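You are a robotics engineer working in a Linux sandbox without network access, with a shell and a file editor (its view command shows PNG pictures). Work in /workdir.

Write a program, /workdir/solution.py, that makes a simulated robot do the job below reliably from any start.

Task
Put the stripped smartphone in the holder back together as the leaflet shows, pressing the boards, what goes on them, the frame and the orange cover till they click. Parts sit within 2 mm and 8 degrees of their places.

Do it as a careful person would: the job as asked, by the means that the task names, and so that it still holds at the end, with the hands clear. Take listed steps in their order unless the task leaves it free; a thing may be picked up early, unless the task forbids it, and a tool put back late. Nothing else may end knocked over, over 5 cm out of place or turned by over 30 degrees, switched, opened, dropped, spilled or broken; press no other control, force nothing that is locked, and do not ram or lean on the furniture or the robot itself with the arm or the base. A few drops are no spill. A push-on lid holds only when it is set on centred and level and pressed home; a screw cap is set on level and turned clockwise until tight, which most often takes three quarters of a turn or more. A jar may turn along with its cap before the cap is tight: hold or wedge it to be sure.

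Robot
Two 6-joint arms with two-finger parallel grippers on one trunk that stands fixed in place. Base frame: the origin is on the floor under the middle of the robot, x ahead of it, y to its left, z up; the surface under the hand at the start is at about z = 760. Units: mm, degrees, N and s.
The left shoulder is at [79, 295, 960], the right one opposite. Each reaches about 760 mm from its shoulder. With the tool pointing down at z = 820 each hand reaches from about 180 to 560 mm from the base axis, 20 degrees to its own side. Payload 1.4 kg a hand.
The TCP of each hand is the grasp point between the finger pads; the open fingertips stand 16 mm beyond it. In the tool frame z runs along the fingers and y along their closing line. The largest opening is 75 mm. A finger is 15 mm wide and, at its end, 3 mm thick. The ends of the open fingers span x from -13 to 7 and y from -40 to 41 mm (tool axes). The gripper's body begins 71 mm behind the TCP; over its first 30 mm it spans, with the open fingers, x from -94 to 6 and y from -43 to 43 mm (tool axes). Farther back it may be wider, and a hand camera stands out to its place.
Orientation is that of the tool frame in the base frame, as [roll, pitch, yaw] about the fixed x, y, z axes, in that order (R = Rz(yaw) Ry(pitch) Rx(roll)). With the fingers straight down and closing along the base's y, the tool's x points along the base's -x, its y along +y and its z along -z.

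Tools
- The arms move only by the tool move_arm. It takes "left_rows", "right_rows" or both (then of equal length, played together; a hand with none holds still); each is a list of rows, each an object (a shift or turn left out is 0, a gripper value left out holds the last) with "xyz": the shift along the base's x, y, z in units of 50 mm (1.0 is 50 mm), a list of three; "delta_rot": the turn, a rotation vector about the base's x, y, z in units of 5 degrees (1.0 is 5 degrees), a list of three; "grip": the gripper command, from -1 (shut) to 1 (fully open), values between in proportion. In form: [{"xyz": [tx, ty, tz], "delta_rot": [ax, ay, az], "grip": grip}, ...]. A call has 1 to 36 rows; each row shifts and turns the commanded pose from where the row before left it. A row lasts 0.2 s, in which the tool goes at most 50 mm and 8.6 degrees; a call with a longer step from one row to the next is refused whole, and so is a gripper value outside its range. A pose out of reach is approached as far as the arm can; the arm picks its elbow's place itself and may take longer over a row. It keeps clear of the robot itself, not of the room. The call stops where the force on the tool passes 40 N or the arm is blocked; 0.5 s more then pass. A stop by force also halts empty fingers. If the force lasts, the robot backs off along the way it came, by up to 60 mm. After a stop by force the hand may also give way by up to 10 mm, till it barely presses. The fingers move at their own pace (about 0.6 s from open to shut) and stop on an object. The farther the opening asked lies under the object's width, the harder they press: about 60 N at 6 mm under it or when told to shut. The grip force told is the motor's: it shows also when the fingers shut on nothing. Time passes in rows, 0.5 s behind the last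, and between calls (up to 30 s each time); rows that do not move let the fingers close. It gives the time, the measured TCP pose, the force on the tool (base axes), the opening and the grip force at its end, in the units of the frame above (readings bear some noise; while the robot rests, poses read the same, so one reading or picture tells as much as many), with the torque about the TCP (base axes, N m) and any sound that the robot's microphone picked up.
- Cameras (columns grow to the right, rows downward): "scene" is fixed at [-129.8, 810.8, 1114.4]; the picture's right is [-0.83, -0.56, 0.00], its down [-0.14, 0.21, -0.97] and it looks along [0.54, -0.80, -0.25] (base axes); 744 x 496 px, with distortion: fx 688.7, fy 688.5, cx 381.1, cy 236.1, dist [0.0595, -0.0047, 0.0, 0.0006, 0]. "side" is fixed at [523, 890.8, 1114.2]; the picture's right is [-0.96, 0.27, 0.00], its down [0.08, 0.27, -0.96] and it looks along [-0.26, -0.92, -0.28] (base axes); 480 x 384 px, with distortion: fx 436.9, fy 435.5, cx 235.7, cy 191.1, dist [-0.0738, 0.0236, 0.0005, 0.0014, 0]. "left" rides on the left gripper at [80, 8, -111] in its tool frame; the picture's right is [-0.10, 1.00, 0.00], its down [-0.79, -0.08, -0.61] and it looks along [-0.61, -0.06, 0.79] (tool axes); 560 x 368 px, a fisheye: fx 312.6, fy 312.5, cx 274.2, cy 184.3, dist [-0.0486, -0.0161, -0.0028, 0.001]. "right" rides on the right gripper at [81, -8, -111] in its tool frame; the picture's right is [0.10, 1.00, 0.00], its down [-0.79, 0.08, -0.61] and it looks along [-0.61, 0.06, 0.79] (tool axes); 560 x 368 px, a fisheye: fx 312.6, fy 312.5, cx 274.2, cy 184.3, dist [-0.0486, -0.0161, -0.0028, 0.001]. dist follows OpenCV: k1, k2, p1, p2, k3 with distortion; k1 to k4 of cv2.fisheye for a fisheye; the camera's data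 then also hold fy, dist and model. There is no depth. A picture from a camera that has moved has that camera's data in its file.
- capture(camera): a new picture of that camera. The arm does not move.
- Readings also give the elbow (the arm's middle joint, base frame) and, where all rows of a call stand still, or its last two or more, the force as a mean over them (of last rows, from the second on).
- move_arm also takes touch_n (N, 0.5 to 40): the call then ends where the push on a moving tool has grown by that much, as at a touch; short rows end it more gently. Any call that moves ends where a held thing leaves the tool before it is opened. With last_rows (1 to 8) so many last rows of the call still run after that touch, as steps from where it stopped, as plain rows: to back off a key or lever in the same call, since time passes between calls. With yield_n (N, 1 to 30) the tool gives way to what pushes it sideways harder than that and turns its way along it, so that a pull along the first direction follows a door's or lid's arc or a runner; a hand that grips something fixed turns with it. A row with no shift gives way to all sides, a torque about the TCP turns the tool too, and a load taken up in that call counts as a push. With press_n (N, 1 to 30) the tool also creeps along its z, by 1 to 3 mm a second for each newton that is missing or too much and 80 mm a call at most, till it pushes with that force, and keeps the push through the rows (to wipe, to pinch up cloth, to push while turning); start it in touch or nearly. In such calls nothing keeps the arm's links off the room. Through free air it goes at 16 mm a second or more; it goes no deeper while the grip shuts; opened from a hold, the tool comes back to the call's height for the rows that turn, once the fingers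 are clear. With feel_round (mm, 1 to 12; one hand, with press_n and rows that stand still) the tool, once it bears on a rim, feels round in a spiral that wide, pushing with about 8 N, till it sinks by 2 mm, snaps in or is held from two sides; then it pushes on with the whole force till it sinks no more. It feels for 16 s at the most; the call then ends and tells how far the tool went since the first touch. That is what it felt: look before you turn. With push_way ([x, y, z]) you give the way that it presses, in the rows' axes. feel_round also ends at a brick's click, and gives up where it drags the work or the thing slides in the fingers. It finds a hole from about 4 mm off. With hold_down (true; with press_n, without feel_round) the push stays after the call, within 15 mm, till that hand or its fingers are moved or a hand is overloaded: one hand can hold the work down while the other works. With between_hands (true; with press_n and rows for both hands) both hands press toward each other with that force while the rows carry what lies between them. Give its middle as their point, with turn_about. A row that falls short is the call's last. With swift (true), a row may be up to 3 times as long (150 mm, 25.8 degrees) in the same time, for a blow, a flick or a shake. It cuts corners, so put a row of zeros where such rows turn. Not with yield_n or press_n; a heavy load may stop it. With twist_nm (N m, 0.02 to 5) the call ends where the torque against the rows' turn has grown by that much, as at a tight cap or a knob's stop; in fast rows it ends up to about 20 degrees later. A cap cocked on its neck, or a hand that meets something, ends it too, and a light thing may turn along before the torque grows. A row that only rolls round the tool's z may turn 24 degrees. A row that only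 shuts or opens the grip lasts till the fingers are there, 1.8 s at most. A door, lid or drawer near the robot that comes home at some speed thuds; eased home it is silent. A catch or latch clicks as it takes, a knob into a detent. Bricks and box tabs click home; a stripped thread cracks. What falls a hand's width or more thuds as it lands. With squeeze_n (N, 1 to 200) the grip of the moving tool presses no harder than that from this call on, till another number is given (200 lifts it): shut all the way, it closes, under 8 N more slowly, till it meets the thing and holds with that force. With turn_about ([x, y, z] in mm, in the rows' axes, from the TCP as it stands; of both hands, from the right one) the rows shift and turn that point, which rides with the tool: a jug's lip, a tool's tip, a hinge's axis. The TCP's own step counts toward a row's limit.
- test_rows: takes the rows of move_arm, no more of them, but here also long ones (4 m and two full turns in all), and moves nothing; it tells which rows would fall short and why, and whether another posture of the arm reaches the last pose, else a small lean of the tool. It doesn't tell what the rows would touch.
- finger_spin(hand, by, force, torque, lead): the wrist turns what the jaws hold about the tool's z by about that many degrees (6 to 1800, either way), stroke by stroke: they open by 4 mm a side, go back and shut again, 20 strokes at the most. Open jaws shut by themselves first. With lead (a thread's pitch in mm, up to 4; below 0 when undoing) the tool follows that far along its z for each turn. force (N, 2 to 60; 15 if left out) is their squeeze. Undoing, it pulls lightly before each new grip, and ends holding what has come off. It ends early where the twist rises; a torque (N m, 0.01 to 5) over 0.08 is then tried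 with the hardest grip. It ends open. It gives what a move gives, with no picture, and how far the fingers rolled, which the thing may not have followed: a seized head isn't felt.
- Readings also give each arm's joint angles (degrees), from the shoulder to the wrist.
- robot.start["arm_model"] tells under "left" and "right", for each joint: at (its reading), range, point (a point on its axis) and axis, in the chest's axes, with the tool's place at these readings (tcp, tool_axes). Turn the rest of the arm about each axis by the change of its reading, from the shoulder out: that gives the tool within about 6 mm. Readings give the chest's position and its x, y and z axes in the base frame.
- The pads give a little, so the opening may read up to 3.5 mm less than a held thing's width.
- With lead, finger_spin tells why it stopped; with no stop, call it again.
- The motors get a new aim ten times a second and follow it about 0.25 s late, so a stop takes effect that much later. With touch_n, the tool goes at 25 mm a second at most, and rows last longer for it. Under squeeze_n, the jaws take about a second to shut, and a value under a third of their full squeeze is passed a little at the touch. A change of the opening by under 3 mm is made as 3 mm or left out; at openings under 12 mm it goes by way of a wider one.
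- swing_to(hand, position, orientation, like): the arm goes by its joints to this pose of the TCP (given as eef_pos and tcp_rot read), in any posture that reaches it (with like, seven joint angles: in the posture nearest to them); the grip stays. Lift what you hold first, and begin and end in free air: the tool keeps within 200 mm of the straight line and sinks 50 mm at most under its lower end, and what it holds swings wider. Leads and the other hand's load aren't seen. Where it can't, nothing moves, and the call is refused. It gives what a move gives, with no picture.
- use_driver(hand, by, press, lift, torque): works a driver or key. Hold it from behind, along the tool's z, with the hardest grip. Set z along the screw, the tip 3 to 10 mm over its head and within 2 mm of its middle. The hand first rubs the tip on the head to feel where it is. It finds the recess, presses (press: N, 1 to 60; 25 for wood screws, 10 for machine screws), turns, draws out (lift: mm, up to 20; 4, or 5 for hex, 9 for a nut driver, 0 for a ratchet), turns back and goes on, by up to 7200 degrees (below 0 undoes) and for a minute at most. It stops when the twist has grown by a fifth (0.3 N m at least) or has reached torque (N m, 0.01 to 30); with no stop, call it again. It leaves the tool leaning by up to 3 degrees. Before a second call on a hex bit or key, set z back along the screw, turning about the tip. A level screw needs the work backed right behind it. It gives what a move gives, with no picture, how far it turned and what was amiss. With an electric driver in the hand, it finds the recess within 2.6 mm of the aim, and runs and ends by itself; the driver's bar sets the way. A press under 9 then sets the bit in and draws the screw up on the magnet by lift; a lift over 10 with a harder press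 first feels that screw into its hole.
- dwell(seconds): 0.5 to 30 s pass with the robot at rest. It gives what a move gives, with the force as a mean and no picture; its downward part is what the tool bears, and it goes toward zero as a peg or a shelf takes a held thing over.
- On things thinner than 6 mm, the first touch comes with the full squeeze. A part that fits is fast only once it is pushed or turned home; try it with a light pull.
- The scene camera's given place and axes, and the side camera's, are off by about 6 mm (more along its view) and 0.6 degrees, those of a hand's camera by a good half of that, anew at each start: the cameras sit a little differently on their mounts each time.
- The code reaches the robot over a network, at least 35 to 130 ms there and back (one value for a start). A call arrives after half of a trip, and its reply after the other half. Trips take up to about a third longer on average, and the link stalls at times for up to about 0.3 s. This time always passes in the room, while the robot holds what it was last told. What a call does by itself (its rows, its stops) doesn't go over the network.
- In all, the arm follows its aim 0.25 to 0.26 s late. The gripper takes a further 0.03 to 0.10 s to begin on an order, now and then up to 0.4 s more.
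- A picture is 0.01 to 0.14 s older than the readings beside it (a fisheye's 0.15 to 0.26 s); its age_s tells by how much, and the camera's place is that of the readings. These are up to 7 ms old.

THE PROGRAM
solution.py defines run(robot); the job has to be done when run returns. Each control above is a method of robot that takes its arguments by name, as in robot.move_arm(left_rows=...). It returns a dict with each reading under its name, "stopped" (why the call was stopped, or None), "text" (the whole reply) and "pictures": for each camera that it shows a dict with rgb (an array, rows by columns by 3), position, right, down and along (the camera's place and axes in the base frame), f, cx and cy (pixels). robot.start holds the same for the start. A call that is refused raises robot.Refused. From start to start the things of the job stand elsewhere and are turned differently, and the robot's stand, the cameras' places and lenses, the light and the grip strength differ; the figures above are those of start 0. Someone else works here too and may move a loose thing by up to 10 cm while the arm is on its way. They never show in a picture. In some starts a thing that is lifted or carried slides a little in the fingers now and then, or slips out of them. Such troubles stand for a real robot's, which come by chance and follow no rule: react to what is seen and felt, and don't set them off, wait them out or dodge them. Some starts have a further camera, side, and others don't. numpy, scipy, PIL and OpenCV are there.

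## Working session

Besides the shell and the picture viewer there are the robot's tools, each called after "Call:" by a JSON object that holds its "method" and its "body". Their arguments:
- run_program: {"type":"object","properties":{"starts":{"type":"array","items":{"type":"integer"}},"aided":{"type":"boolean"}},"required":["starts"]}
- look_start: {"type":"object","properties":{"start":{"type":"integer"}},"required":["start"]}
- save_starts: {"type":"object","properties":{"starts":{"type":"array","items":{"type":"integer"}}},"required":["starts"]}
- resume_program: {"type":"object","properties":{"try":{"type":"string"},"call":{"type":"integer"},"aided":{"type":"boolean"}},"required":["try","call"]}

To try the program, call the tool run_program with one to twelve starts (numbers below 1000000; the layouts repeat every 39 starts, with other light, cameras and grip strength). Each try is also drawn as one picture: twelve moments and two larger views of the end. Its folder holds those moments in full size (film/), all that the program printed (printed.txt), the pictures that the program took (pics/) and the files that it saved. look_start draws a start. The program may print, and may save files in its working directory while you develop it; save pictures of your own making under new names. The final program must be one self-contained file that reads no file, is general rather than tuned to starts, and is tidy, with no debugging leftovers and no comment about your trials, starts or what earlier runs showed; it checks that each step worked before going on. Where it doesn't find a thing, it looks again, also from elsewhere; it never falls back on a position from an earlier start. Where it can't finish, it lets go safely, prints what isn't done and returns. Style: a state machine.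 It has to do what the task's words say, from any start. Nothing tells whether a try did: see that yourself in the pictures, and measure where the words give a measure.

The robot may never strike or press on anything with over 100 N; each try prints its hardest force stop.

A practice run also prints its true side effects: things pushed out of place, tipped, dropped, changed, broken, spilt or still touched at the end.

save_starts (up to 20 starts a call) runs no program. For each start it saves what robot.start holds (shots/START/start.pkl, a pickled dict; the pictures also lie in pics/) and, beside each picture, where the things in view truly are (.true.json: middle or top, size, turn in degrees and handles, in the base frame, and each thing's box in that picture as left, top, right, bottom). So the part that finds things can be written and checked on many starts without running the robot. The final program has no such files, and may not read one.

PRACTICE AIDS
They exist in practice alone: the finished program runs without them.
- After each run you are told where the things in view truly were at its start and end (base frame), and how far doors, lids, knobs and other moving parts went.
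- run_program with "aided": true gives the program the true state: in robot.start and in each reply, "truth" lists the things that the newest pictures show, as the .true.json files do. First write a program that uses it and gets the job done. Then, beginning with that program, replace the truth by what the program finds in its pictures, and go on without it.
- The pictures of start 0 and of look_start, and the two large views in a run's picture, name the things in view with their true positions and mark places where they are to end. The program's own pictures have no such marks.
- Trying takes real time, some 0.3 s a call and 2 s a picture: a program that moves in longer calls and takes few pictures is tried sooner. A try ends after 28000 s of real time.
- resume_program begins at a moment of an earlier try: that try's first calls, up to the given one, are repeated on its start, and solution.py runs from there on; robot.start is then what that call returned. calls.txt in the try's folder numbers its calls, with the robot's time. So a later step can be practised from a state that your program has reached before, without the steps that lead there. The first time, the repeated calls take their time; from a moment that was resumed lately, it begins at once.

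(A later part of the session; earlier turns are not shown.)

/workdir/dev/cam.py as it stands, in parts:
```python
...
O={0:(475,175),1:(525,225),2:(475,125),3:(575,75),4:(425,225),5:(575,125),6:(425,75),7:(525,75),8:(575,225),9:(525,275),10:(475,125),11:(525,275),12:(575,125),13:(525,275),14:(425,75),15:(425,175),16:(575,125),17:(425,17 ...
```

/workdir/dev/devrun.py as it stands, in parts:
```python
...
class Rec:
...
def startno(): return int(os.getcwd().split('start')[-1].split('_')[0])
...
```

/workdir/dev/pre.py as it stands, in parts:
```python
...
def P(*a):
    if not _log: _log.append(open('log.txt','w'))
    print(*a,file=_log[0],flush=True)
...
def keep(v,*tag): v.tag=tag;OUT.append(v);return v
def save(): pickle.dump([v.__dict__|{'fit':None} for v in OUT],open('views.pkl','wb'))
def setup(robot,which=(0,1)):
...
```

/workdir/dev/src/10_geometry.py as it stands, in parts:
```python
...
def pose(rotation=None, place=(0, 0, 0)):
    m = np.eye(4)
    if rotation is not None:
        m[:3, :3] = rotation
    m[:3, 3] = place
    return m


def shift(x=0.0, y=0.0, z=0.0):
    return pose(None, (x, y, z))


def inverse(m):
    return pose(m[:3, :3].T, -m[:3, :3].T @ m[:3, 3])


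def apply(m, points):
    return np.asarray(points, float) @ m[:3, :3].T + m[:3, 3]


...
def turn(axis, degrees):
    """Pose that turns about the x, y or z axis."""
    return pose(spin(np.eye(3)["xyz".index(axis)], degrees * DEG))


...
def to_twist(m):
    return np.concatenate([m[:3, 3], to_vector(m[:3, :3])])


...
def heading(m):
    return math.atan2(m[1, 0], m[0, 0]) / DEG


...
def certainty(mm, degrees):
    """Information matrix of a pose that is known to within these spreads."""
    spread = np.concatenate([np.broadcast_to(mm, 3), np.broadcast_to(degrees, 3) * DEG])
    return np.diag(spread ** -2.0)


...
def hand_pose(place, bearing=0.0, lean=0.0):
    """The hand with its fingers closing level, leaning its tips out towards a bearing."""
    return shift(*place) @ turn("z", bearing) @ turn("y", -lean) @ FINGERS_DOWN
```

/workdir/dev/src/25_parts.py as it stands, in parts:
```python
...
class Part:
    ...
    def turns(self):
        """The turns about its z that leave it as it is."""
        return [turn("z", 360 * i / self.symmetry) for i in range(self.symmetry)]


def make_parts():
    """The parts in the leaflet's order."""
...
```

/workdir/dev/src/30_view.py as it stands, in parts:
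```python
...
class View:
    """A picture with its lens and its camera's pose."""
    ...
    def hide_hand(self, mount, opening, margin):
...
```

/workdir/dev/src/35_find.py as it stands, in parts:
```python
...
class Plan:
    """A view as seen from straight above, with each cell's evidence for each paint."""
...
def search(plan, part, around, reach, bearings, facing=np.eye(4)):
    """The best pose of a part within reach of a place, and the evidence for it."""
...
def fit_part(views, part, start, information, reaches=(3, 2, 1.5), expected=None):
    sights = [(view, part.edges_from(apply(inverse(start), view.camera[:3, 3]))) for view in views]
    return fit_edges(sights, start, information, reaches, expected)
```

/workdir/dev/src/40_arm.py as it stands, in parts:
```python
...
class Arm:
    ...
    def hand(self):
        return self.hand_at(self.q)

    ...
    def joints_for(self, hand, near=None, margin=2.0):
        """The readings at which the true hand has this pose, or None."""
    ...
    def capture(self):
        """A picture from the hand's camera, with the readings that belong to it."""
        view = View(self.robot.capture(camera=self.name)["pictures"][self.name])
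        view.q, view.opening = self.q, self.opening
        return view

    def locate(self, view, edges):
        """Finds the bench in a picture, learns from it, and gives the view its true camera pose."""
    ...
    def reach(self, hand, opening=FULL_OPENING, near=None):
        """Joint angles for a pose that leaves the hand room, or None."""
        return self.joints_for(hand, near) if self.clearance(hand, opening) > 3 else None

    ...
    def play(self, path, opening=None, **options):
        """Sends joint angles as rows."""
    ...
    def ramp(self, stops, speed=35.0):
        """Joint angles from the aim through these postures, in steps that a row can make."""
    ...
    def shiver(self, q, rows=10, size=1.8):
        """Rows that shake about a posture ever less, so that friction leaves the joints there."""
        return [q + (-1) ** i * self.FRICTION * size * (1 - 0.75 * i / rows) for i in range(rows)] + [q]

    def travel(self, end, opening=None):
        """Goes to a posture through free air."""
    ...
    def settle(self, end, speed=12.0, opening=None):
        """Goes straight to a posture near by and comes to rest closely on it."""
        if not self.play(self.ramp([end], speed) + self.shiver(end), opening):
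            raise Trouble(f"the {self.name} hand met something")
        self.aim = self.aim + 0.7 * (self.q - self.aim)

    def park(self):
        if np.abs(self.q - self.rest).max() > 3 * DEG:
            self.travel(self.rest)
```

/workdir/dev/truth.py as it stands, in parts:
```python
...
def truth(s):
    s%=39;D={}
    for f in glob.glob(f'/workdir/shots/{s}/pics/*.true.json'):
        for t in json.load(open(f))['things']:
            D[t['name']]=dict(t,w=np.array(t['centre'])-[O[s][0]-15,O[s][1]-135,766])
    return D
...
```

```bash
cd /workdir/dev; cat > src/50_grasp.py <<'E'


# ---------------------------------------------------------------- grasps

def finger_points(opening):
    """Points over the lower ends of both fingers."""
    zs, backs, thicks = np.array(FINGER_SECTIONS)[::-1].T
    rows = []
    for z in TIP_Z - np.array([0, 1.5, 3, 5, 7.5, 10, 14, 18, 23, 29, 36]):
        back, thick = np.interp(z, zs, backs), np.interp(z, zs, thicks)
        rows += itertools.product(np.linspace(back, TIP_HALF, 7), opening / 2 + np.linspace(0, thick, 3), [z])
    return np.vstack([rows, np.array(rows) * [1, -1, 1]])


def tip_corners(opening):
    return np.array(list(itertools.product((-TIP_HALF, TIP_HALF), np.outer((-1, 1), opening / 2 + np.array([0, TIP_THICK])).flat,
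                                           [TIP_Z])))


def gap_to(points, obstacles):
    """The least distance of points from blocks, given as (pose, [low corners, high corners]) pairs."""
    gap = math.inf
    for placed, blocks in obstacles:
        local = apply(inverse(placed), points)[:, None]
        beyond = np.maximum(blocks[:, 0] - local, local - blocks[:, 1])
        gap = min(gap, (np.linalg.norm(np.maximum(beyond, 0), axis=2) + np.minimum(beyond.max(2), 0)).min())
    return gap


@dataclass
class Grasp:
    grip: Grip
    hand: np.ndarray        # in the part's frame
    lean: float
    cost: float


def make_grasp(part, grip, bearing, lean, floors):
    """Lays the pads on a grip's faces as fully as may be.

    The floors are pairs of an upward direction in the part's frame and the height over the part's
    lowest point that the fingertips have to keep in it.
    """
    attitude = hand_pose((0, 0, 0), bearing, lean)
    along = np.eye(3)[1 - grip.axis]
    half = np.array([min(grip.length / 2, 14), np.ptp(grip.z) / 2])
    middle = np.array([*grip.middle, np.mean(grip.z)])
    basis = np.array([along, UP])
    face = (np.indices((15, 7)).reshape(2, -1).T + 0.5) / (15, 7) * 2 * half - half
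    places = np.indices((41, 61)).reshape(2, -1).T * (0.5, 0.25) - (10, 7.5)
    origins = middle + places @ basis - TIP_Z * attitude[:3, 2]
    corners = apply(attitude, tip_corners(grip.width))
    for up, height in floors:
        kept = origins @ up + (corners @ up).min() >= (part.corners @ up).min() + height
        origins = origins[kept]
    if not len(origins):
        return None
    x, _, z = np.moveaxis((middle + face @ basis - origins[:, None]) @ attitude[:3, :3], 2, 0)
    inside = np.clip(np.minimum.reduce([TIP_Z - z, TIP_HALF - x, 0.75 * (x + TIP_HALF) + 0.66 * (TIP_Z - z)]) / 0.8 + 0.5, 0, 1)
    areas = inside.mean(1) * 4 * half.prod()
    off = np.abs(inside @ face[:, 0]) / (inside.sum(1) + 1e-6)
    merits = np.sqrt(np.minimum(areas, 45)) - 0.5 * off + 0.02 * origins[:, 2]
    best = merits.argmax()
    if areas[best] < 3:
        return None
    return Grasp(grip, shift(*origins[best]) @ attitude, lean, grip.cost - merits[best])
E
cat > ../solution.py <<'E'
import sys; sys.path.insert(0,'/workdir/dev')
from pre import *
from cam import O
def tw(m): return to_twist(m)*[1,1,1,57.3,57.3,57.3]
def run(robot):
    robot=devrun.Rec(robot); s=devrun.startno(); TR=truth(s)
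    arms=setup(robot);parts=make_parts();keys=set(robot.start)
    def say(a,tag):
        r=a.reply;P('   ',tag,'t',r['t'],'F',r[a.name+'_force'],'w',r[a.name+'_width'],r[a.name+'_grasp_force'],{k:v for k,v in r.items() if k not in keys and 'allow' not in k})
    def true(part):
        t=[t for t in robot.truth if t['name'].endswith(part.name)]
        return (np.array(t[0]['centre'])-[O[s%39][0]-15,O[s%39][1]-135,766],t[0]['yaw']+90,t[0]['tilt']) if t else None
    def see(a,part,p,info,frozen=False,reach=6):
        v=a.capture()
        if frozen: v.hand=a.hand;v.camera=v.hand@a.mount;v.hide_hand(a.mount,v.opening,2)
        else: a.locate(v,BENCH_EDGES)
        keep(v,a.name,part.name)
        plan=Plan(v,p[:3,3],part.radius+30,.5 if part.radius<20 else 1)
        sc,q=search(plan,part,p[:3,3],reach,heading(p)+np.array([-8,0,8]))
        f=fit_part([v],part,q,info);v.part=f.pose
        return f,sc
    def seat(part): return part.on.seat@part.seat if part.on else part.seat
    for pi,part in enumerate(parts[:11]):
      try:
        t=[t for n,t in TR.items() if n.endswith(part.name)][0]
        if t['tilt']: continue
        ground=0 if t['w'][2]>1.5 else -6
        p=shift(*t['w'][:2],7 if part.stand else ground)@turn('z',t['yaw']+90)
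        goal=seat(part);opts=[]
        for a in arms:
            for grip in part.grips:
                for b in ((90,-90),(0,180))[grip.axis]:
                    for lean in (0,10,20,30):
                        g=make_grasp(part,grip,b,lean,[(UP,grip.floor)])
                        if a.reach(goal@g.hand,grip.width+10) is None or a.reach(shift(z=25)@goal@g.hand,grip.width+10) is None: continue
                        for T in (part.turns() if part.symmetry>1 or pi>3 else [np.eye(4),turn('z',180)]):
                            if a.reach(p@T@g.hand,grip.width+14) is not None and a.reach(shift(z=25)@p@T@g.hand,grip.width+14) is not None: opts.append((g.cost+lean/20+abs(b)/200,a,g,T,b))
        if not opts: P(part.name,'no plan');continue
        _,a,g,T,b=min(opts,key=lambda o:o[0]);p=p@T;w=g.grip.width
        for o in arms:
            if o is not a: o.park()
        P(part.name,a.name,'bearing',b,'lean',g.lean,'t',robot.t)
        op=w+12;small=part.radius<17 and part.name!='charging board'
        a.travel(a.joints_for(shift(z=25)@p@g.hand),op)
        info=certainty([2,2,.1 if small else 3],[.2,.2,8])
        f,sc=see(a,part,p,info);p=f.pose if part.symmetry<10 else shift(*f.pose[:3,3])@pose(p[:3,:3]);P('  see',sc,f.share,p[:3,3],heading(p))
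        a.settle(a.joints_for(shift(z=8)@p@g.hand,a.q))
        def again(tag):
            f,sc=see(a,part,p,info,True,3);q=shift(*f.pose[:3,3])@turn('z',heading(f.pose if part.symmetry<10 else p))
            P('  ',tag,round(sc,2),round(f.share,2),q[:3,3],round(heading(q),1),'hand err',tw(inverse(q@g.hand)@a.hand));return q
        p=again('see2')
        if small:
            low=apply(p@g.hand,tip_corners(op))[:,2].min()-ground
            for d in (3,6):
                q=a.joints_for(shift(z=-low-d)@p@g.hand,a.q)
                a.play(a.ramp([q],4)+a.shiver(q,6,1.3));z=apply(a.hand,tip_corners(op))[:,2].min();say(a,f'touch {d} z {z-ground:.2f}')
            p=shift(z=z-ground)@p
            p=again('touched')
        for k in range(3):
            a.settle(a.joints_for(p@g.hand,a.q));p=again('at grasp')
            if np.abs(tw(inverse(p@g.hand)@a.hand)[:3]*[.5,.5,1]).max()<.35: break
        before=inverse(a.hand)@p
        a.play([a.aim]*7,0,squeeze_n=[20,12,40][s%3]);say(a,'shut')
        a.play(a.ramp([a.joints_for(shift(z=25)@a.hand,a.q)],8));say(a,'lifted')
        v=a.capture();keep(v,a.name,part.name);v.camera=a.mount;v.hide_hand(a.mount,v.opening,1)
        ex=inverse(g.hand);ex[[0,2],3]=before[[0,2],3]
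        f=fit_part([v],part,ex,certainty([.7,.7,.2],[1.5,1.5,2]));held=f.pose;v.part=held;P('  held',round(f.share,2),tw(inverse(ex)@held),'vs plan',tw(g.hand@held))
        if part.symmetry>10: held=shift(*held[:3,3])@pose(ex[:3,:3])
        target=goal@inverse(held)
        a.travel(a.joints_for(shift(z=20)@target))
        def rel(tag):
            v=a.locate(a.capture(),BENCH_EDGES);keep(v,a.name,part.name);v.part=v.hand@held
            e=tw(inverse(goal)@v.hand@held);v2=View.__new__(View);v2.__dict__.update(v.__dict__);v2.camera=a.mount;v2.hide_hand(a.mount,v.opening,1)
            f=fit_part([v2],part,held,certainty([.7,.7,.2],[1.5,1.5,2]),(2,1.5))
            P('  ',tag,round(v.fit.share,2),e,'slip',tw(inverse(held)@f.pose));return e
        rel('hover')
        for k in range(3):
            a.settle(a.joints_for(shift(z=5)@target,a.q));e=rel('near')
            if np.abs(e[:2]).max()<.3: break
        for d in (1,4):
            q=a.joints_for(shift(z=-d)@target,a.q);a.play(a.ramp([q],2)+a.shiver(q,8,1.4));say(a,f'down {d}');rel('down')
        for n in (5,12,20)[:3 if part.clicks else 1]:
            a.play([a.aim]*12,press_n=n,push_way=[0,0,-1]);say(a,f'press {n}');rel('pressed');a.aim=a.q.copy()
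        a.play([a.aim]*4,w+4);say(a,'open')
        a.play(a.ramp([a.joints_for(shift(z=20)@a.hand,a.q)],6));a.play([a.aim]*3,60)
        f,sc=see(a,part,goal,certainty([1,1,1],[3,3,3]),reach=1.5);P('  final',round(sc,2),round(f.share,2),tw(inverse(goal)@f.pose),true(part))
      except Trouble as e: P('trouble',e);say(a,'x')
      save()
E
```

```text
(no output)
```

Call:
{"method": "run_program", "body": {"starts": [4,32,27], "aided": true}}

```text
start 4: the program crashed; ended at 291 s after 181 calls; force stops 0; side effects: ph charge is still touched; picture: runs/012_start4/film.png
truly, at the start (base frame, mm): earpiece middle [239.0, -95.0, 769.0], turned 141.0 degrees; selfie camera middle [259.0, 274.0, 769.0], turned -8.0 degrees; headphone module middle [242.0, 89.0, 769.0], turned 87.0 degrees; vibration motor middle [347.0, -72.0, 769.0], turned 177.0 degrees; slim battery middle [242.0, -5.0, 769.0], turned 69.0 degrees; logic board middle [425.0, 225.0, 776.0], turned -90.0 degrees; charging board middle [440.0, -45.0, 776.0], turned -90.0 degrees; main camera middle [298.0, -102.0, 769.0], turned 30.0 degrees; wide camera middle [329.0, 406.0, 769.0], turned 25.0 degrees; shield can middle [260.0, 225.0, 775.0], turned -90.0 degrees; sim reader middle [260.0, 105.0, 775.0], turned -90.0 degrees; loudspeaker middle [332.0, 226.0, 769.0], turned -19.0 degrees; link strip middle [389.0, -254.0, 763.0], turned -16.0 degrees; connector clip middle [313.0, 15.0, 775.0], turned -90.0 degrees; mid frame middle [282.0, 339.0, 771.0], turned 14.0 degrees; rear cover middle [424.0, -132.0, 771.0], turned 8.0 degrees
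truly, at the end (base frame, mm): earpiece middle [410.0, 151.0, 788.0], turned 90.0 degrees; selfie camera middle [393.0, 149.0, 788.0], turned -90.0 degrees; headphone module middle [427.0, 147.0, 788.0], turned 89.0 degrees; vibration motor middle [427.0, 35.0, 788.0], turned -85.0 degrees; slim battery middle [242.0, -5.0, 769.0], turned 69.0 degrees; logic board middle [425.0, 225.0, 776.0], turned -90.0 degrees; charging board middle [434.0, -47.0, 786.0], turned -91.0 degrees; main camera middle [298.0, -102.0, 769.0], turned 30.0 degrees; wide camera middle [329.0, 406.0, 769.0], turned 25.0 degrees; shield can middle [260.0, 225.0, 775.0], turned -90.0 degrees; sim reader middle [261.0, 107.0, 775.0], turned -100.0 degrees; loudspeaker middle [332.0, 226.0, 769.0], turned -19.0 degrees; link strip middle [389.0, -254.0, 763.0], turned -16.0 degrees; connector clip middle [313.0, 15.0, 775.0], turned -90.0 degrees; mid frame middle [282.0, 339.0, 771.0], turned 14.0 degrees; rear cover middle [424.0, -132.0, 771.0], turned 8.0 degrees
Traceback (most recent call last):
  File "solution.py", line 70, in run
    a.travel(a.joints_for(shift(z=20)@target))
    ~~~~~~~~^^^^^^^^^^^^^^^^^^^^^^^^^^^^^^^^^^
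  File "/workdir/dev/src/40_arm.py", line 265, in travel
    arrived = self.play(self.ramp(self.route(end)) + [end], opening)
                                  ~~~~~~~~~~^^^^^
  File "/workdir/dev/src/40_arm.py", line 217, in route
    out, back = [self.aim] + self.above(self.aim), [end] + self.above(end)
                                                           ~~~~~~~~~~^^^^^
  File "/workdir/dev/src/40_arm.py", line 194, in above
    hand, postures = self.hand_at(q), []
                     ~~~~~~~~~~~~^^^
  File "/workdir/dev/src/40_arm.py", line 100, in hand_at
    tool = self.chain.forward(q + self.slack(q, state))[0]
                                  ~~~~~~~~~~^^^^^^^^^^
  File "/workdir/dev/src/40_arm.py", line 94, in slack
    slack[1:4] += state[self.SAG] * [math.sin(q[1]) + math.sin(q[1] + q[2]) - 1.5,
                                              ~^^^
TypeError: 'NoneType' object is not subscriptable

start 32: the program ran to its end; ended at 585 s after 361 calls; force stops 2, the hardest at 40 N; side effects: ph charge is still touched; picture: runs/012_start32/film.png
truly, at the start (base frame, mm): earpiece middle [338.0, -252.0, 769.0], turned -101.0 degrees; selfie camera middle [452.0, -255.0, 769.0], turned 55.0 degrees; headphone module middle [205.0, -109.0, 763.0], turned -156.0 degrees; vibration motor middle [356.0, -220.0, 769.0], turned 75.0 degrees; slim battery middle [291.0, -315.0, 769.0], turned 171.0 degrees; logic board middle [425.0, 75.0, 776.0], turned -90.0 degrees; charging board middle [440.0, -195.0, 776.0], turned -90.0 degrees; main camera middle [350.0, 208.0, 769.0], turned -33.0 degrees; wide camera middle [486.0, 210.0, 769.0], turned 26.0 degrees; shield can middle [260.0, 75.0, 775.0], turned -90.0 degrees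; sim reader middle [260.0, -45.0, 775.0], turned -90.0 degrees; loudspeaker middle [322.0, 19.0, 769.0], turned 98.0 degrees; link strip middle [218.0, -163.0, 766.0], turned -126.0 degrees; connector clip middle [313.0, -135.0, 775.0], turned -90.0 degrees; mid frame middle [261.0, 214.0, 771.0], turned 59.0 degrees; rear cover middle [410.0, -363.0, 771.0], turned 34.0 degrees
truly, at the end (base frame, mm): earpiece middle [409.0, 56.0, 769.0], turned -114.0 degrees; selfie camera middle [389.0, 55.0, 769.0], turned 112.0 degrees; headphone module middle [205.0, -109.0, 763.0], turned -156.0 degrees; vibration motor middle [428.0, -111.0, 788.0], turned 179.0 degrees; slim battery middle [291.0, -314.0, 769.0], turned 171.0 degrees; logic board middle [403.0, 39.0, 783.0], turned 7.0 degrees; charging board middle [405.0, -111.0, 788.0], turned -89.0 degrees; main camera middle [350.0, 207.0, 769.0], turned -33.0 degrees; wide camera middle [486.0, 211.0, 769.0], turned 26.0 degrees; shield can middle [235.0, 79.0, 768.0], turned -83.0 degrees; sim reader middle [258.0, -46.0, 775.0], turned -88.0 degrees; loudspeaker middle [279.0, 59.0, 769.0], turned 97.0 degrees; link strip middle [218.0, -163.0, 766.0], turned -126.0 degrees; connector clip middle [313.0, -134.0, 775.0], turned -90.0 degrees; mid frame middle [261.0, 215.0, 771.0], turned 59.0 degrees; rear cover middle [410.0, -362.0, 771.0], turned 34.0 degrees

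start 27: the program crashed; ended at 525 s after 327 calls; force stops 1, the hardest at 43 N; side effects: ph holder was pushed out of place; ph chassis is still touched; ph shield is still touched; picture: runs/012_start27/film.png
truly, at the start (base frame, mm): earpiece middle [385.0, 92.0, 769.0], turned -23.0 degrees; selfie camera middle [388.0, 17.0, 769.0], turned -169.0 degrees; headphone module middle [369.0, -230.0, 769.0], turned -31.0 degrees; vibration motor middle [335.0, 54.0, 769.0], turned -19.0 degrees; slim battery middle [320.0, -145.0, 769.0], turned 28.0 degrees; logic board middle [475.0, 125.0, 776.0], turned -90.0 degrees; charging board middle [490.0, -145.0, 776.0], turned -90.0 degrees; main camera middle [508.0, 295.0, 769.0], turned 176.0 degrees; wide camera middle [400.0, -32.0, 769.0], turned 62.0 degrees; shield can middle [310.0, 125.0, 775.0], turned -90.0 degrees; sim reader middle [310.0, 5.0, 775.0], turned -90.0 degrees; loudspeaker middle [303.0, -216.0, 769.0], turned 169.0 degrees; link strip middle [282.0, -30.0, 766.0], turned -56.0 degrees; connector clip middle [363.0, -85.0, 775.0], turned -90.0 degrees; mid frame middle [356.0, 233.0, 771.0], turned 18.0 degrees; rear cover middle [527.0, -311.0, 768.0], turned -127.0 degrees
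truly, at the end (base frame, mm): earpiece middle [437.0, 30.0, 785.0], turned -174.0 degrees; selfie camera middle [353.0, 100.0, 769.0], turned -173.0 degrees; headphone module middle [447.0, -19.0, 788.0], turned 102.0 degrees; vibration motor middle [462.0, -107.0, 788.0], turned -82.0 degrees; slim battery middle [320.0, -145.0, 769.0], turned 28.0 degrees; logic board middle [507.0, 8.0, 769.0], turned 3.0 degrees; charging board middle [438.0, -110.0, 788.0], turned -81.0 degrees; main camera middle [508.0, 295.0, 769.0], turned 176.0 degrees; wide camera middle [383.0, -38.0, 769.0], turned 60.0 degrees; sim reader middle [291.0, 5.0, 768.0], turned -89.0 degrees; loudspeaker middle [303.0, -216.0, 769.0], turned 169.0 degrees; link strip middle [282.0, -30.0, 766.0], turned -56.0 degrees; connector clip middle [363.0, -85.0, 775.0], turned -90.0 degrees; mid frame middle [356.0, 233.0, 771.0], turned 18.0 degrees; rear cover middle [527.0, -311.0, 768.0], turned -127.0 degrees; phone chassis middle [435.0, -56.0, 785.0], turned -81.0 degrees
Traceback (most recent call last):
  File "solution.py", line 60, in run
    a.settle(a.joints_for(p@g.hand,a.q));p=again('at grasp')
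    ~~~~~~~~^^^^^^^^^^^^^^^^^^^^^^^^^^^^
  File "/workdir/dev/src/40_arm.py", line 273, in settle
    if not self.play(self.ramp([end], speed) + self.shiver(end), opening):
                     ~~~~~~~~~^^^^^^^^^^^^^^
  File "/workdir/dev/src/40_arm.py", line 252, in ramp
    knots = [self.chain.forward(start + (end - start) * part)[0] for part in np.linspace(0, 1, 7)]
                                         ~~~~^~~~~~~
TypeError: unsupported operand type(s) for -: 'NoneType' and 'float'
```

```bash
cd /workdir/runs; cut -c1-190 012_start4/log.txt | tr -s ' '
```

```text
mount 670.7709186439357 0.8711310631739425 [-4.74 0.82 0.39 0. -0.01 0. ]
mount 675.5619009215251 0.8773531180799027 [-0.55 -0.91 -1.79 -0. -0. 0. ]
headphone module left bearing -90 lean 0 t 39.8
 see 2.5440246023563433 0.869515603555768 [-168.18 -1.54 0.01] -3.684830384495994
 see2 2.42 0.86 [-167.14 -0.95 0.01] -3.8 hand err [ 1.27 -2.43 -7.37 0.22 0.22 -0.1 ]
 touch 3 z 1.12 t 51.0 F [0.4, -1.0, 3.7] w 20.2 0.2 {}
 touch 6 z 0.93 t 53.1 F [-2.2, 0.9, 5.1] w 20.2 0.2 {}
 touched 2.61 0.86 [-166.94 -0.08 0.94] -3.4 hand err [-2.04 -0.56 2.59 -0.09 -0.08 0.34]
 at grasp 2.55 0.83 [-167.35 -0.52 0.95] -1.5 hand err [-1.55 0.43 -0.79 -0.39 -0.18 1.99]
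 at grasp 2.59 0.86 [-168.25 -0.69 0.95] -2.6 hand err [-1.39 0.05 -0.62 -0.12 -0.16 -0.91]
 at grasp 2.53 0.84 [-167.15 -0.47 0.96] -3.1 hand err [ 2.02 -0.47 0.73 0.31 0.21 -0.8 ]
 shut t 66.3 F [0.2, -0.4, -0.9] w 7.2 27.0 {'left_mean force': [-0.02, -0.07, -0.03], 'right_mean force': [1.46, 0.24, 0.34]}
 lifted t 67.7 F [1.2, -0.3, -2.0] w 7.2 27.1 {}
 held 0.64 [ 0. -0.25 0.01 0.55 0.15 0.38] vs plan [ 0. -2.35 0.75 0.55 0.15 0.38]
 hover 0.91 [ 1.86 -3.1 25.33 -0.24 -1.2 -0.14] slip [ 0. 0.03 -0.01 0.3 0.09 0.23]
 near 0.91 [-0.08 -1.04 5.23 -0.03 -0.13 -0.35] slip [-0. 0.14 -0. 0.56 -0.02 -0.04]
 near 0.95 [-1.08 -0.21 4.63 0.11 0.11 0.06] slip [-0. 0.15 -0. 0.74 -0. -0.01]
 near 0.92 [-0.39 0.83 3.24 0.03 0.08 -0.05] slip [ 0. 0.03 -0. 0.11 -0.11 -0.3 ]
 down 1 t 83.2 F [-1.1, 0.5, 0.9] w 7.2 27.7 {}
 down 0.95 [ 0.58 0.73 1.12 -0.07 -0.06 0.01] slip [ 0. -0.03 0. -0.47 -0.06 -0.16]
 down 4 t 86.1 F [-1.0, 1.1, 1.8] w 7.2 27.0 {}
 down 0.92 [ 0.81 0.66 1.08 0.1 -0.24 0.1 ] slip [ 0. -0.05 0. -0.39 0. -0. ]
 press 5 t 89.2 F [-0.5, -0.6, 7.5] w 7.2 27.3 {'left_mean force': [-0.4, -0.1, 5.73], 'right_mean force': [1.09, 0.14, 0.1]}
 pressed 0.91 [ 0.91 0.62 0.91 0.13 -0.27 0.12] slip [-0. -0.06 0. -0.3 0.04 0.09]
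 open t 91.2 F [-2.0, 0.9, 0.6] w 12.2 0.0 {'left_mean force': [-1.81, 0.94, 0.32], 'right_mean force': [0.85, 0.07, 0.36]}
 final 2.54 0.81 [ 0.07 1.4 0.18 0.18 0.28 -0.37] (array([17., 58., 22.]), 180.0, 0)
selfie camera left bearing 0 lean 0 t 94.2
 see 1.5620597282734283 0.9337182109847327 [-150.66 185.02 0. ] 81.11968488968937
 see2 1.05 0.93 [-151.08 185.35 -0.01] 83.6 hand err [-0.68 1.74 -6.03 -0.32 -0.07 2.06]
 touch 3 z 0.28 t 110.0 F [0.9, 1.7, 7.0] w 21.1 0.1 {}
 touch 6 z 0.08 t 112.1 F [0.6, 1.5, 10.7] w 21.1 0.1 {}
 touched 1.58 0.88 [-150.68 184.49 0.07] 82.4 hand err [-1.48 -1.1 2.67 0.26 0.12 -0.86]
 at grasp 1.0 0.83 [-151.13 185.21 0.07] 81.7 hand err [ 0.34 1.03 1.06 -0.24 -0.07 -1.11]
 at grasp 1.18 0.86 [-150.65 184.62 0.06] 83.2 hand err [-0.49 1.97 0.07 -0.02 -0.07 1.74]
 at grasp 1.19 0.9 [-151.26 184.41 0.06] 83.4 hand err [-0.43 0.85 1.07 -0.15 -0.08 0.27]
 shut t 124.3 F [0.6, -0.1, 0.3] w 7.9 36.8 {'left_mean force': [-0.22, 0.18, -0.07], 'right_mean force': [0.7, -0.07, -0.03]}
 lifted t 125.7 F [1.6, 0.9, -2.0] w 7.9 36.7 {}
 held 0.59 [ 0.92 -0.18 0.05 0.23 0.95 -0.19] vs plan [ 0.48 -0.18 1.12 0.23 0.95 -0.19]
 hover 0.84 [ 2.26 1.64 25.43 -0.45 0.15 0.92] slip [ 0.04 0.19 -0.01 -0.3 0.44 0.4 ]
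 near 0.84 [ 0.01 -0.71 3.99 -0.07 0.3 0.21] slip [-0.18 0.2 -0.01 0.14 0.51 -0.31]
 near 0.87 [ 0.45 -0.75 5.44 0.05 0.08 0.1 ] slip [-0.12 0.18 -0.01 0.07 0.21 -0.32]
 near 0.83 [-2.15 0.74 4.9 0.09 0.2 -0.22] slip [-0.05 0.09 -0.01 -0.2 0.38 0.63]
 down 1 t 142.3 F [2.5, -2.4, 0.0] w 7.9 37.0 {}
 down 0.84 [ 0.77 -1.04 1.81 -0.3 -0.32 -0.11] slip [-0.04 0.19 -0.01 -0.03 0.28 -0.19]
 down 4 t 145.3 F [-1.3, -0.4, 3.8] w 7.9 36.7 {}
 down 0.85 [ 0.87 -1.09 1.71 -0.47 -0.25 0.13] slip [-0.03 0.06 -0.01 -0.01 0.24 -0.09]
 press 5 t 148.4 F [0.2, 0.1, 6.8] w 7.9 36.8 {'left_mean force': [0.28, -0.44, 6.36], 'right_mean force': [0.6, -0.03, 0.1]}
 pressed 0.86 [ 0.96 -1.22 1.58 -0.52 -0.32 0.13] slip [-0.07 0.14 -0.01 0.11 0.2 -0.33]
 open t 150.5 F [-0.8, 0.9, 0.6] w 12.9 0.0 {'left_mean force': [-0.13, -0.04, -0.03], 'right_mean force': [0.48, 0.19, -0.05]}
 final 1.28 0.81 [ 0.73 0.46 -0.3 0.49 -1.04 1.34] (array([-17., 59., 22.]), 0.0, 0)
earpiece left bearing 0 lean 0 t 153.4
 see 2.403397010317765 0.7937992366289504 [-170.98 -185.1 -0. ] 51.99024716209882
 see2 1.98 0.56 [-170.84 -184.85 -0. ] 51.2 hand err [-0.59 -1. 1.19 0.06 0.27 -1.03]
 touch 3 z 0.95 t 163.6 F [-1.2, 1.2, 5.1] w 17.9 0.4 {}
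 touch 6 z 0.94 t 165.8 F [0.2, 2.8, 7.2] w 17.9 0.5 {}
 touched 1.89 0.53 [-171.6 -185.52 0.93] 50.5 hand err [-1.15 -1.05 2.63 0.25 0.28 -0.67]
 at grasp 1.98 0.56 [-171.59 -185.51 0.93] 51.5 hand err [ 0.06 -2.29 1.98 0.64 0.3 1.07]
 at grasp 2.24 0.43 [-171.67 -184.83 0.92] 51.8 hand err [ 0.76 -0.75 2.04 -0.05 -0.03 0.25]
 at grasp 2.16 0.49 [-170.98 -184.65 0.92] 50.6 hand err [ 0.98 -0.45 1.85 0.15 0.06 -1.32]
 shut t 177.9 F [-0.5, 0.7, 1.7] w 6.2 28.6 {'left_mean force': [-0.35, 0.77, 0.57], 'right_mean force': [0.36, 0.11, -0.22]}
 lifted t 179.3 F [-0.5, 0.1, -2.1] w 6.2 28.1 {}
 held 0.58 [ 0.47 -0. 0.01 0.09 0.35 -0.23] vs plan [ 1.48 -0. 1.87 0.09 0.35 -0.23]
 hover 0.86 [ 2.91 -3.01 27.07 0.23 -1.38 0.14] slip [-0.01 -0. -0.01 0.13 1.01 -0.34]
 near 0.87 [-1.45 2.53 2.43 0.76 -0.32 -0.15] slip [ 0.13 -0. 0.01 0.12 0.41 -0.33]
 near 0.87 [-1.61 3.35 2.6 0.67 -0.14 0.08] slip [-0.04 0. -0. -0.03 0.41 0.09]
 near 0.86 [ 0.82 0.27 5.03 -0.08 -0.31 0.03] slip [ 0.09 0. 0.01 0.07 0.03 -0.18]
 down 1 t 195.6 F [-3.5, 2.5, 1.5] w 6.2 28.4 {}
 down 0.88 [ 1.32 -0.17 2.48 -0.15 -0.45 -0.13] slip [ 0.05 0. 0. 0.13 0.31 -0.32]
 down 4 t 198.4 F [0.0, 0.0, 2.5] w 6.2 28.5 {}
 down 0.88 [ 1.33 -0.25 2.33 -0.06 -0.55 -0.08] slip [ 0.11 0. 0.01 -0.02 0.18 0.06]
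 press 5 t 201.5 F [-1.4, 1.1, 7.8] w 6.2 28.4 {'left_mean force': [-0.67, 0.7, 5.97], 'right_mean force': [0.27, -0.08, 0.18]}
 pressed 0.89 [ 1.39 -0.3 2.11 -0.08 -0.56 -0.11] slip [-0. -0. -0.01 0.09 0.71 -0.24]
 open t 203.6 F [-1.9, -0.2, 0.1] w 11.2 0.1 {'left_mean force': [-1.05, 0.52, 0.58], 'right_mean force': [0.24, 0.23, 0.1]}
 final 1.3 0.66 [ 0.54 -0.14 0.14 -1.1 -3.17 0.62] (array([ 0., 61., 22.]), 180.0, 0)
vibration motor left bearing 0 lean 0 t 206.3
 see 1.6747894573335624 0.8962228955286252 [ -63.13 -162.8 0. ] -93.00000000000003
 see2 1.79 0.92 [ -61.92 -162.57 0. ] -93.0 hand err [-2.32 -1.04 1.23 -1.16 0.35 0.07]
 touch 3 z 0.42 t 218.3 F [-2.7, 2.2, 5.4] w 21.2 0.1 {}
 touch 6 z 0.22 t 220.4 F [-3.0, 3.7, 5.1] w 21.2 0.0 {}
 touched 1.84 0.95 [ -61.61 -160.92 0.22] -93.0 hand err [-2.99 -0.86 2.7 -0.37 -0.17 -0.15]
 at grasp 1.87 0.93 [ -61.42 -161.12 0.23] -93.0 hand err [-2.5 -0.7 1.99 -0.06 -0.28 0.05]
 at grasp 1.72 0.84 [ -61.4 -161.03 0.23] -93.0 hand err [-3.14 2.2 1.81 -0.26 -0.68 0.05]
 at grasp 1.75 0.89 [ -62.46 -160.46 0.24] -93.0 hand err [-3.11 2.16 1.71 -0.26 -0.69 0.15]
 shut t 232.6 F [1.5, -1.7, 1.1] w 8.7 31.8 {'left_mean force': [0.96, -1.64, 1.78], 'right_mean force': [0.66, 0.15, 0.31]}
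 lifted t 233.9 F [2.0, -0.5, -0.8] w 8.7 31.9 {}
 held 0.08 [-0.18 0.23 -0.01 -0.1 -0.17 -0. ] vs plan [-3.48 0.23 1.74 -0.1 -0.17 -0. ]
 hover 0.91 [ 5.82 -1.24 30.65 -1.15 -0.95 0.14] slip [ 0.22 -0.19 0.01 0.02 0.08 0. ]
 near 0.9 [ 0.1 -0.7 5.66 -0.18 0.12 0.22] slip [-0.34 -0.48 -0.01 0.1 0.02 0. ]
 near 0.9 [ 2.35 -1.42 7.02 -0.47 -0.25 0.11] slip [-0.37 0.02 -0.02 -0.07 -0.51 0. ]
 near 0.9 [ 1.88 -1.04 6.07 -0.16 -0.23 0.12] slip [ 0.07 -0.09 0.01 0.03 -0.06 0. ]
 down 1 t 252.4 F [1.5, -1.4, -0.5] w 8.7 32.4 {}
 down 0.88 [ 0.11 -0.21 2.11 -0.26 -0.09 -0.14] slip [ 0.09 0. 0.01 0.04 -0.1 -0. ]
 down 4 t 255.3 F [3.6, -2.1, 1.0] w 8.7 32.0 {}
 down 0.9 [ 0.98 0.05 1.99 -0.32 -0.14 -0.24] slip [-0.74 0.01 -0.04 -0.12 0.03 0. ]
 press 5 t 258.3 F [4.0, -2.4, 6.8] w 8.7 31.9 {'left_mean force': [2.66, -1.67, 5.55], 'right_mean force': [0.36, 0.11, 0.3]}
 pressed 0.89 [ 1.02 0.02 1.82 -0.32 -0.17 -0.21] slip [-0.6 0.04 -0.03 -0.1 -0.01 0. ]
 open t 260.4 F [-0.8, 1.5, 0.9] w 13.7 0.1 {'left_mean force': [0.04, -0.32, 0.21], 'right_mean force': [0.35, -0.1, -0.05]}
 final 1.34 0.55 [-0.04 -0.04 0.08 0.85 -2.21 -3.2 ] (array([ 17., -55., 22.]), 5.0, 0)
charging board right bearing 0 lean 0 t 270.4
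 see 2.43775393079295 0.8300107675903389 [ 30.42 -134.78 6.23] 0.10047594700097434
 see2 1.19 0.82 [ 30.16 -134.5 7.88] -0.2 hand err [ 2.47 -1.24 -4.23 -0.05 0.17 -0.55]
 at grasp 1.28 0.76 [ 30.77 -134.11 6.42] -0.1 hand err [ 1.07 0.04 -2.68 -0.16 -0.03 0.02]
 at grasp 1.29 0.86 [ 31.24 -135.63 7.24] 0.0 hand err [-0.83 1.25 -1.78 -0.17 -0.23 0.29]
 at grasp 1.24 0.83 [ 31.29 -135.53 6.79] -0.4 hand err [-1.62 1.29 -2.23 -0.26 -0.32 -0.36]
 shut t 289.9 F [0.1, 0.4, 1.2] w 6.2 11.7 {'left_mean force': [0.48, -0.46, -1.31], 'right_mean force': [0.27, 0.15, 0.43]}
 lifted t 291.2 F [-0.8, 0.2, -2.0] w 6.2 11.7 {}
 held 0.83 [ 0.28 0.59 0.04 1.25 -1.23 -0.95] vs plan [-1.41 0.59 -2.18 1.25 -1.23 -0.95]
```

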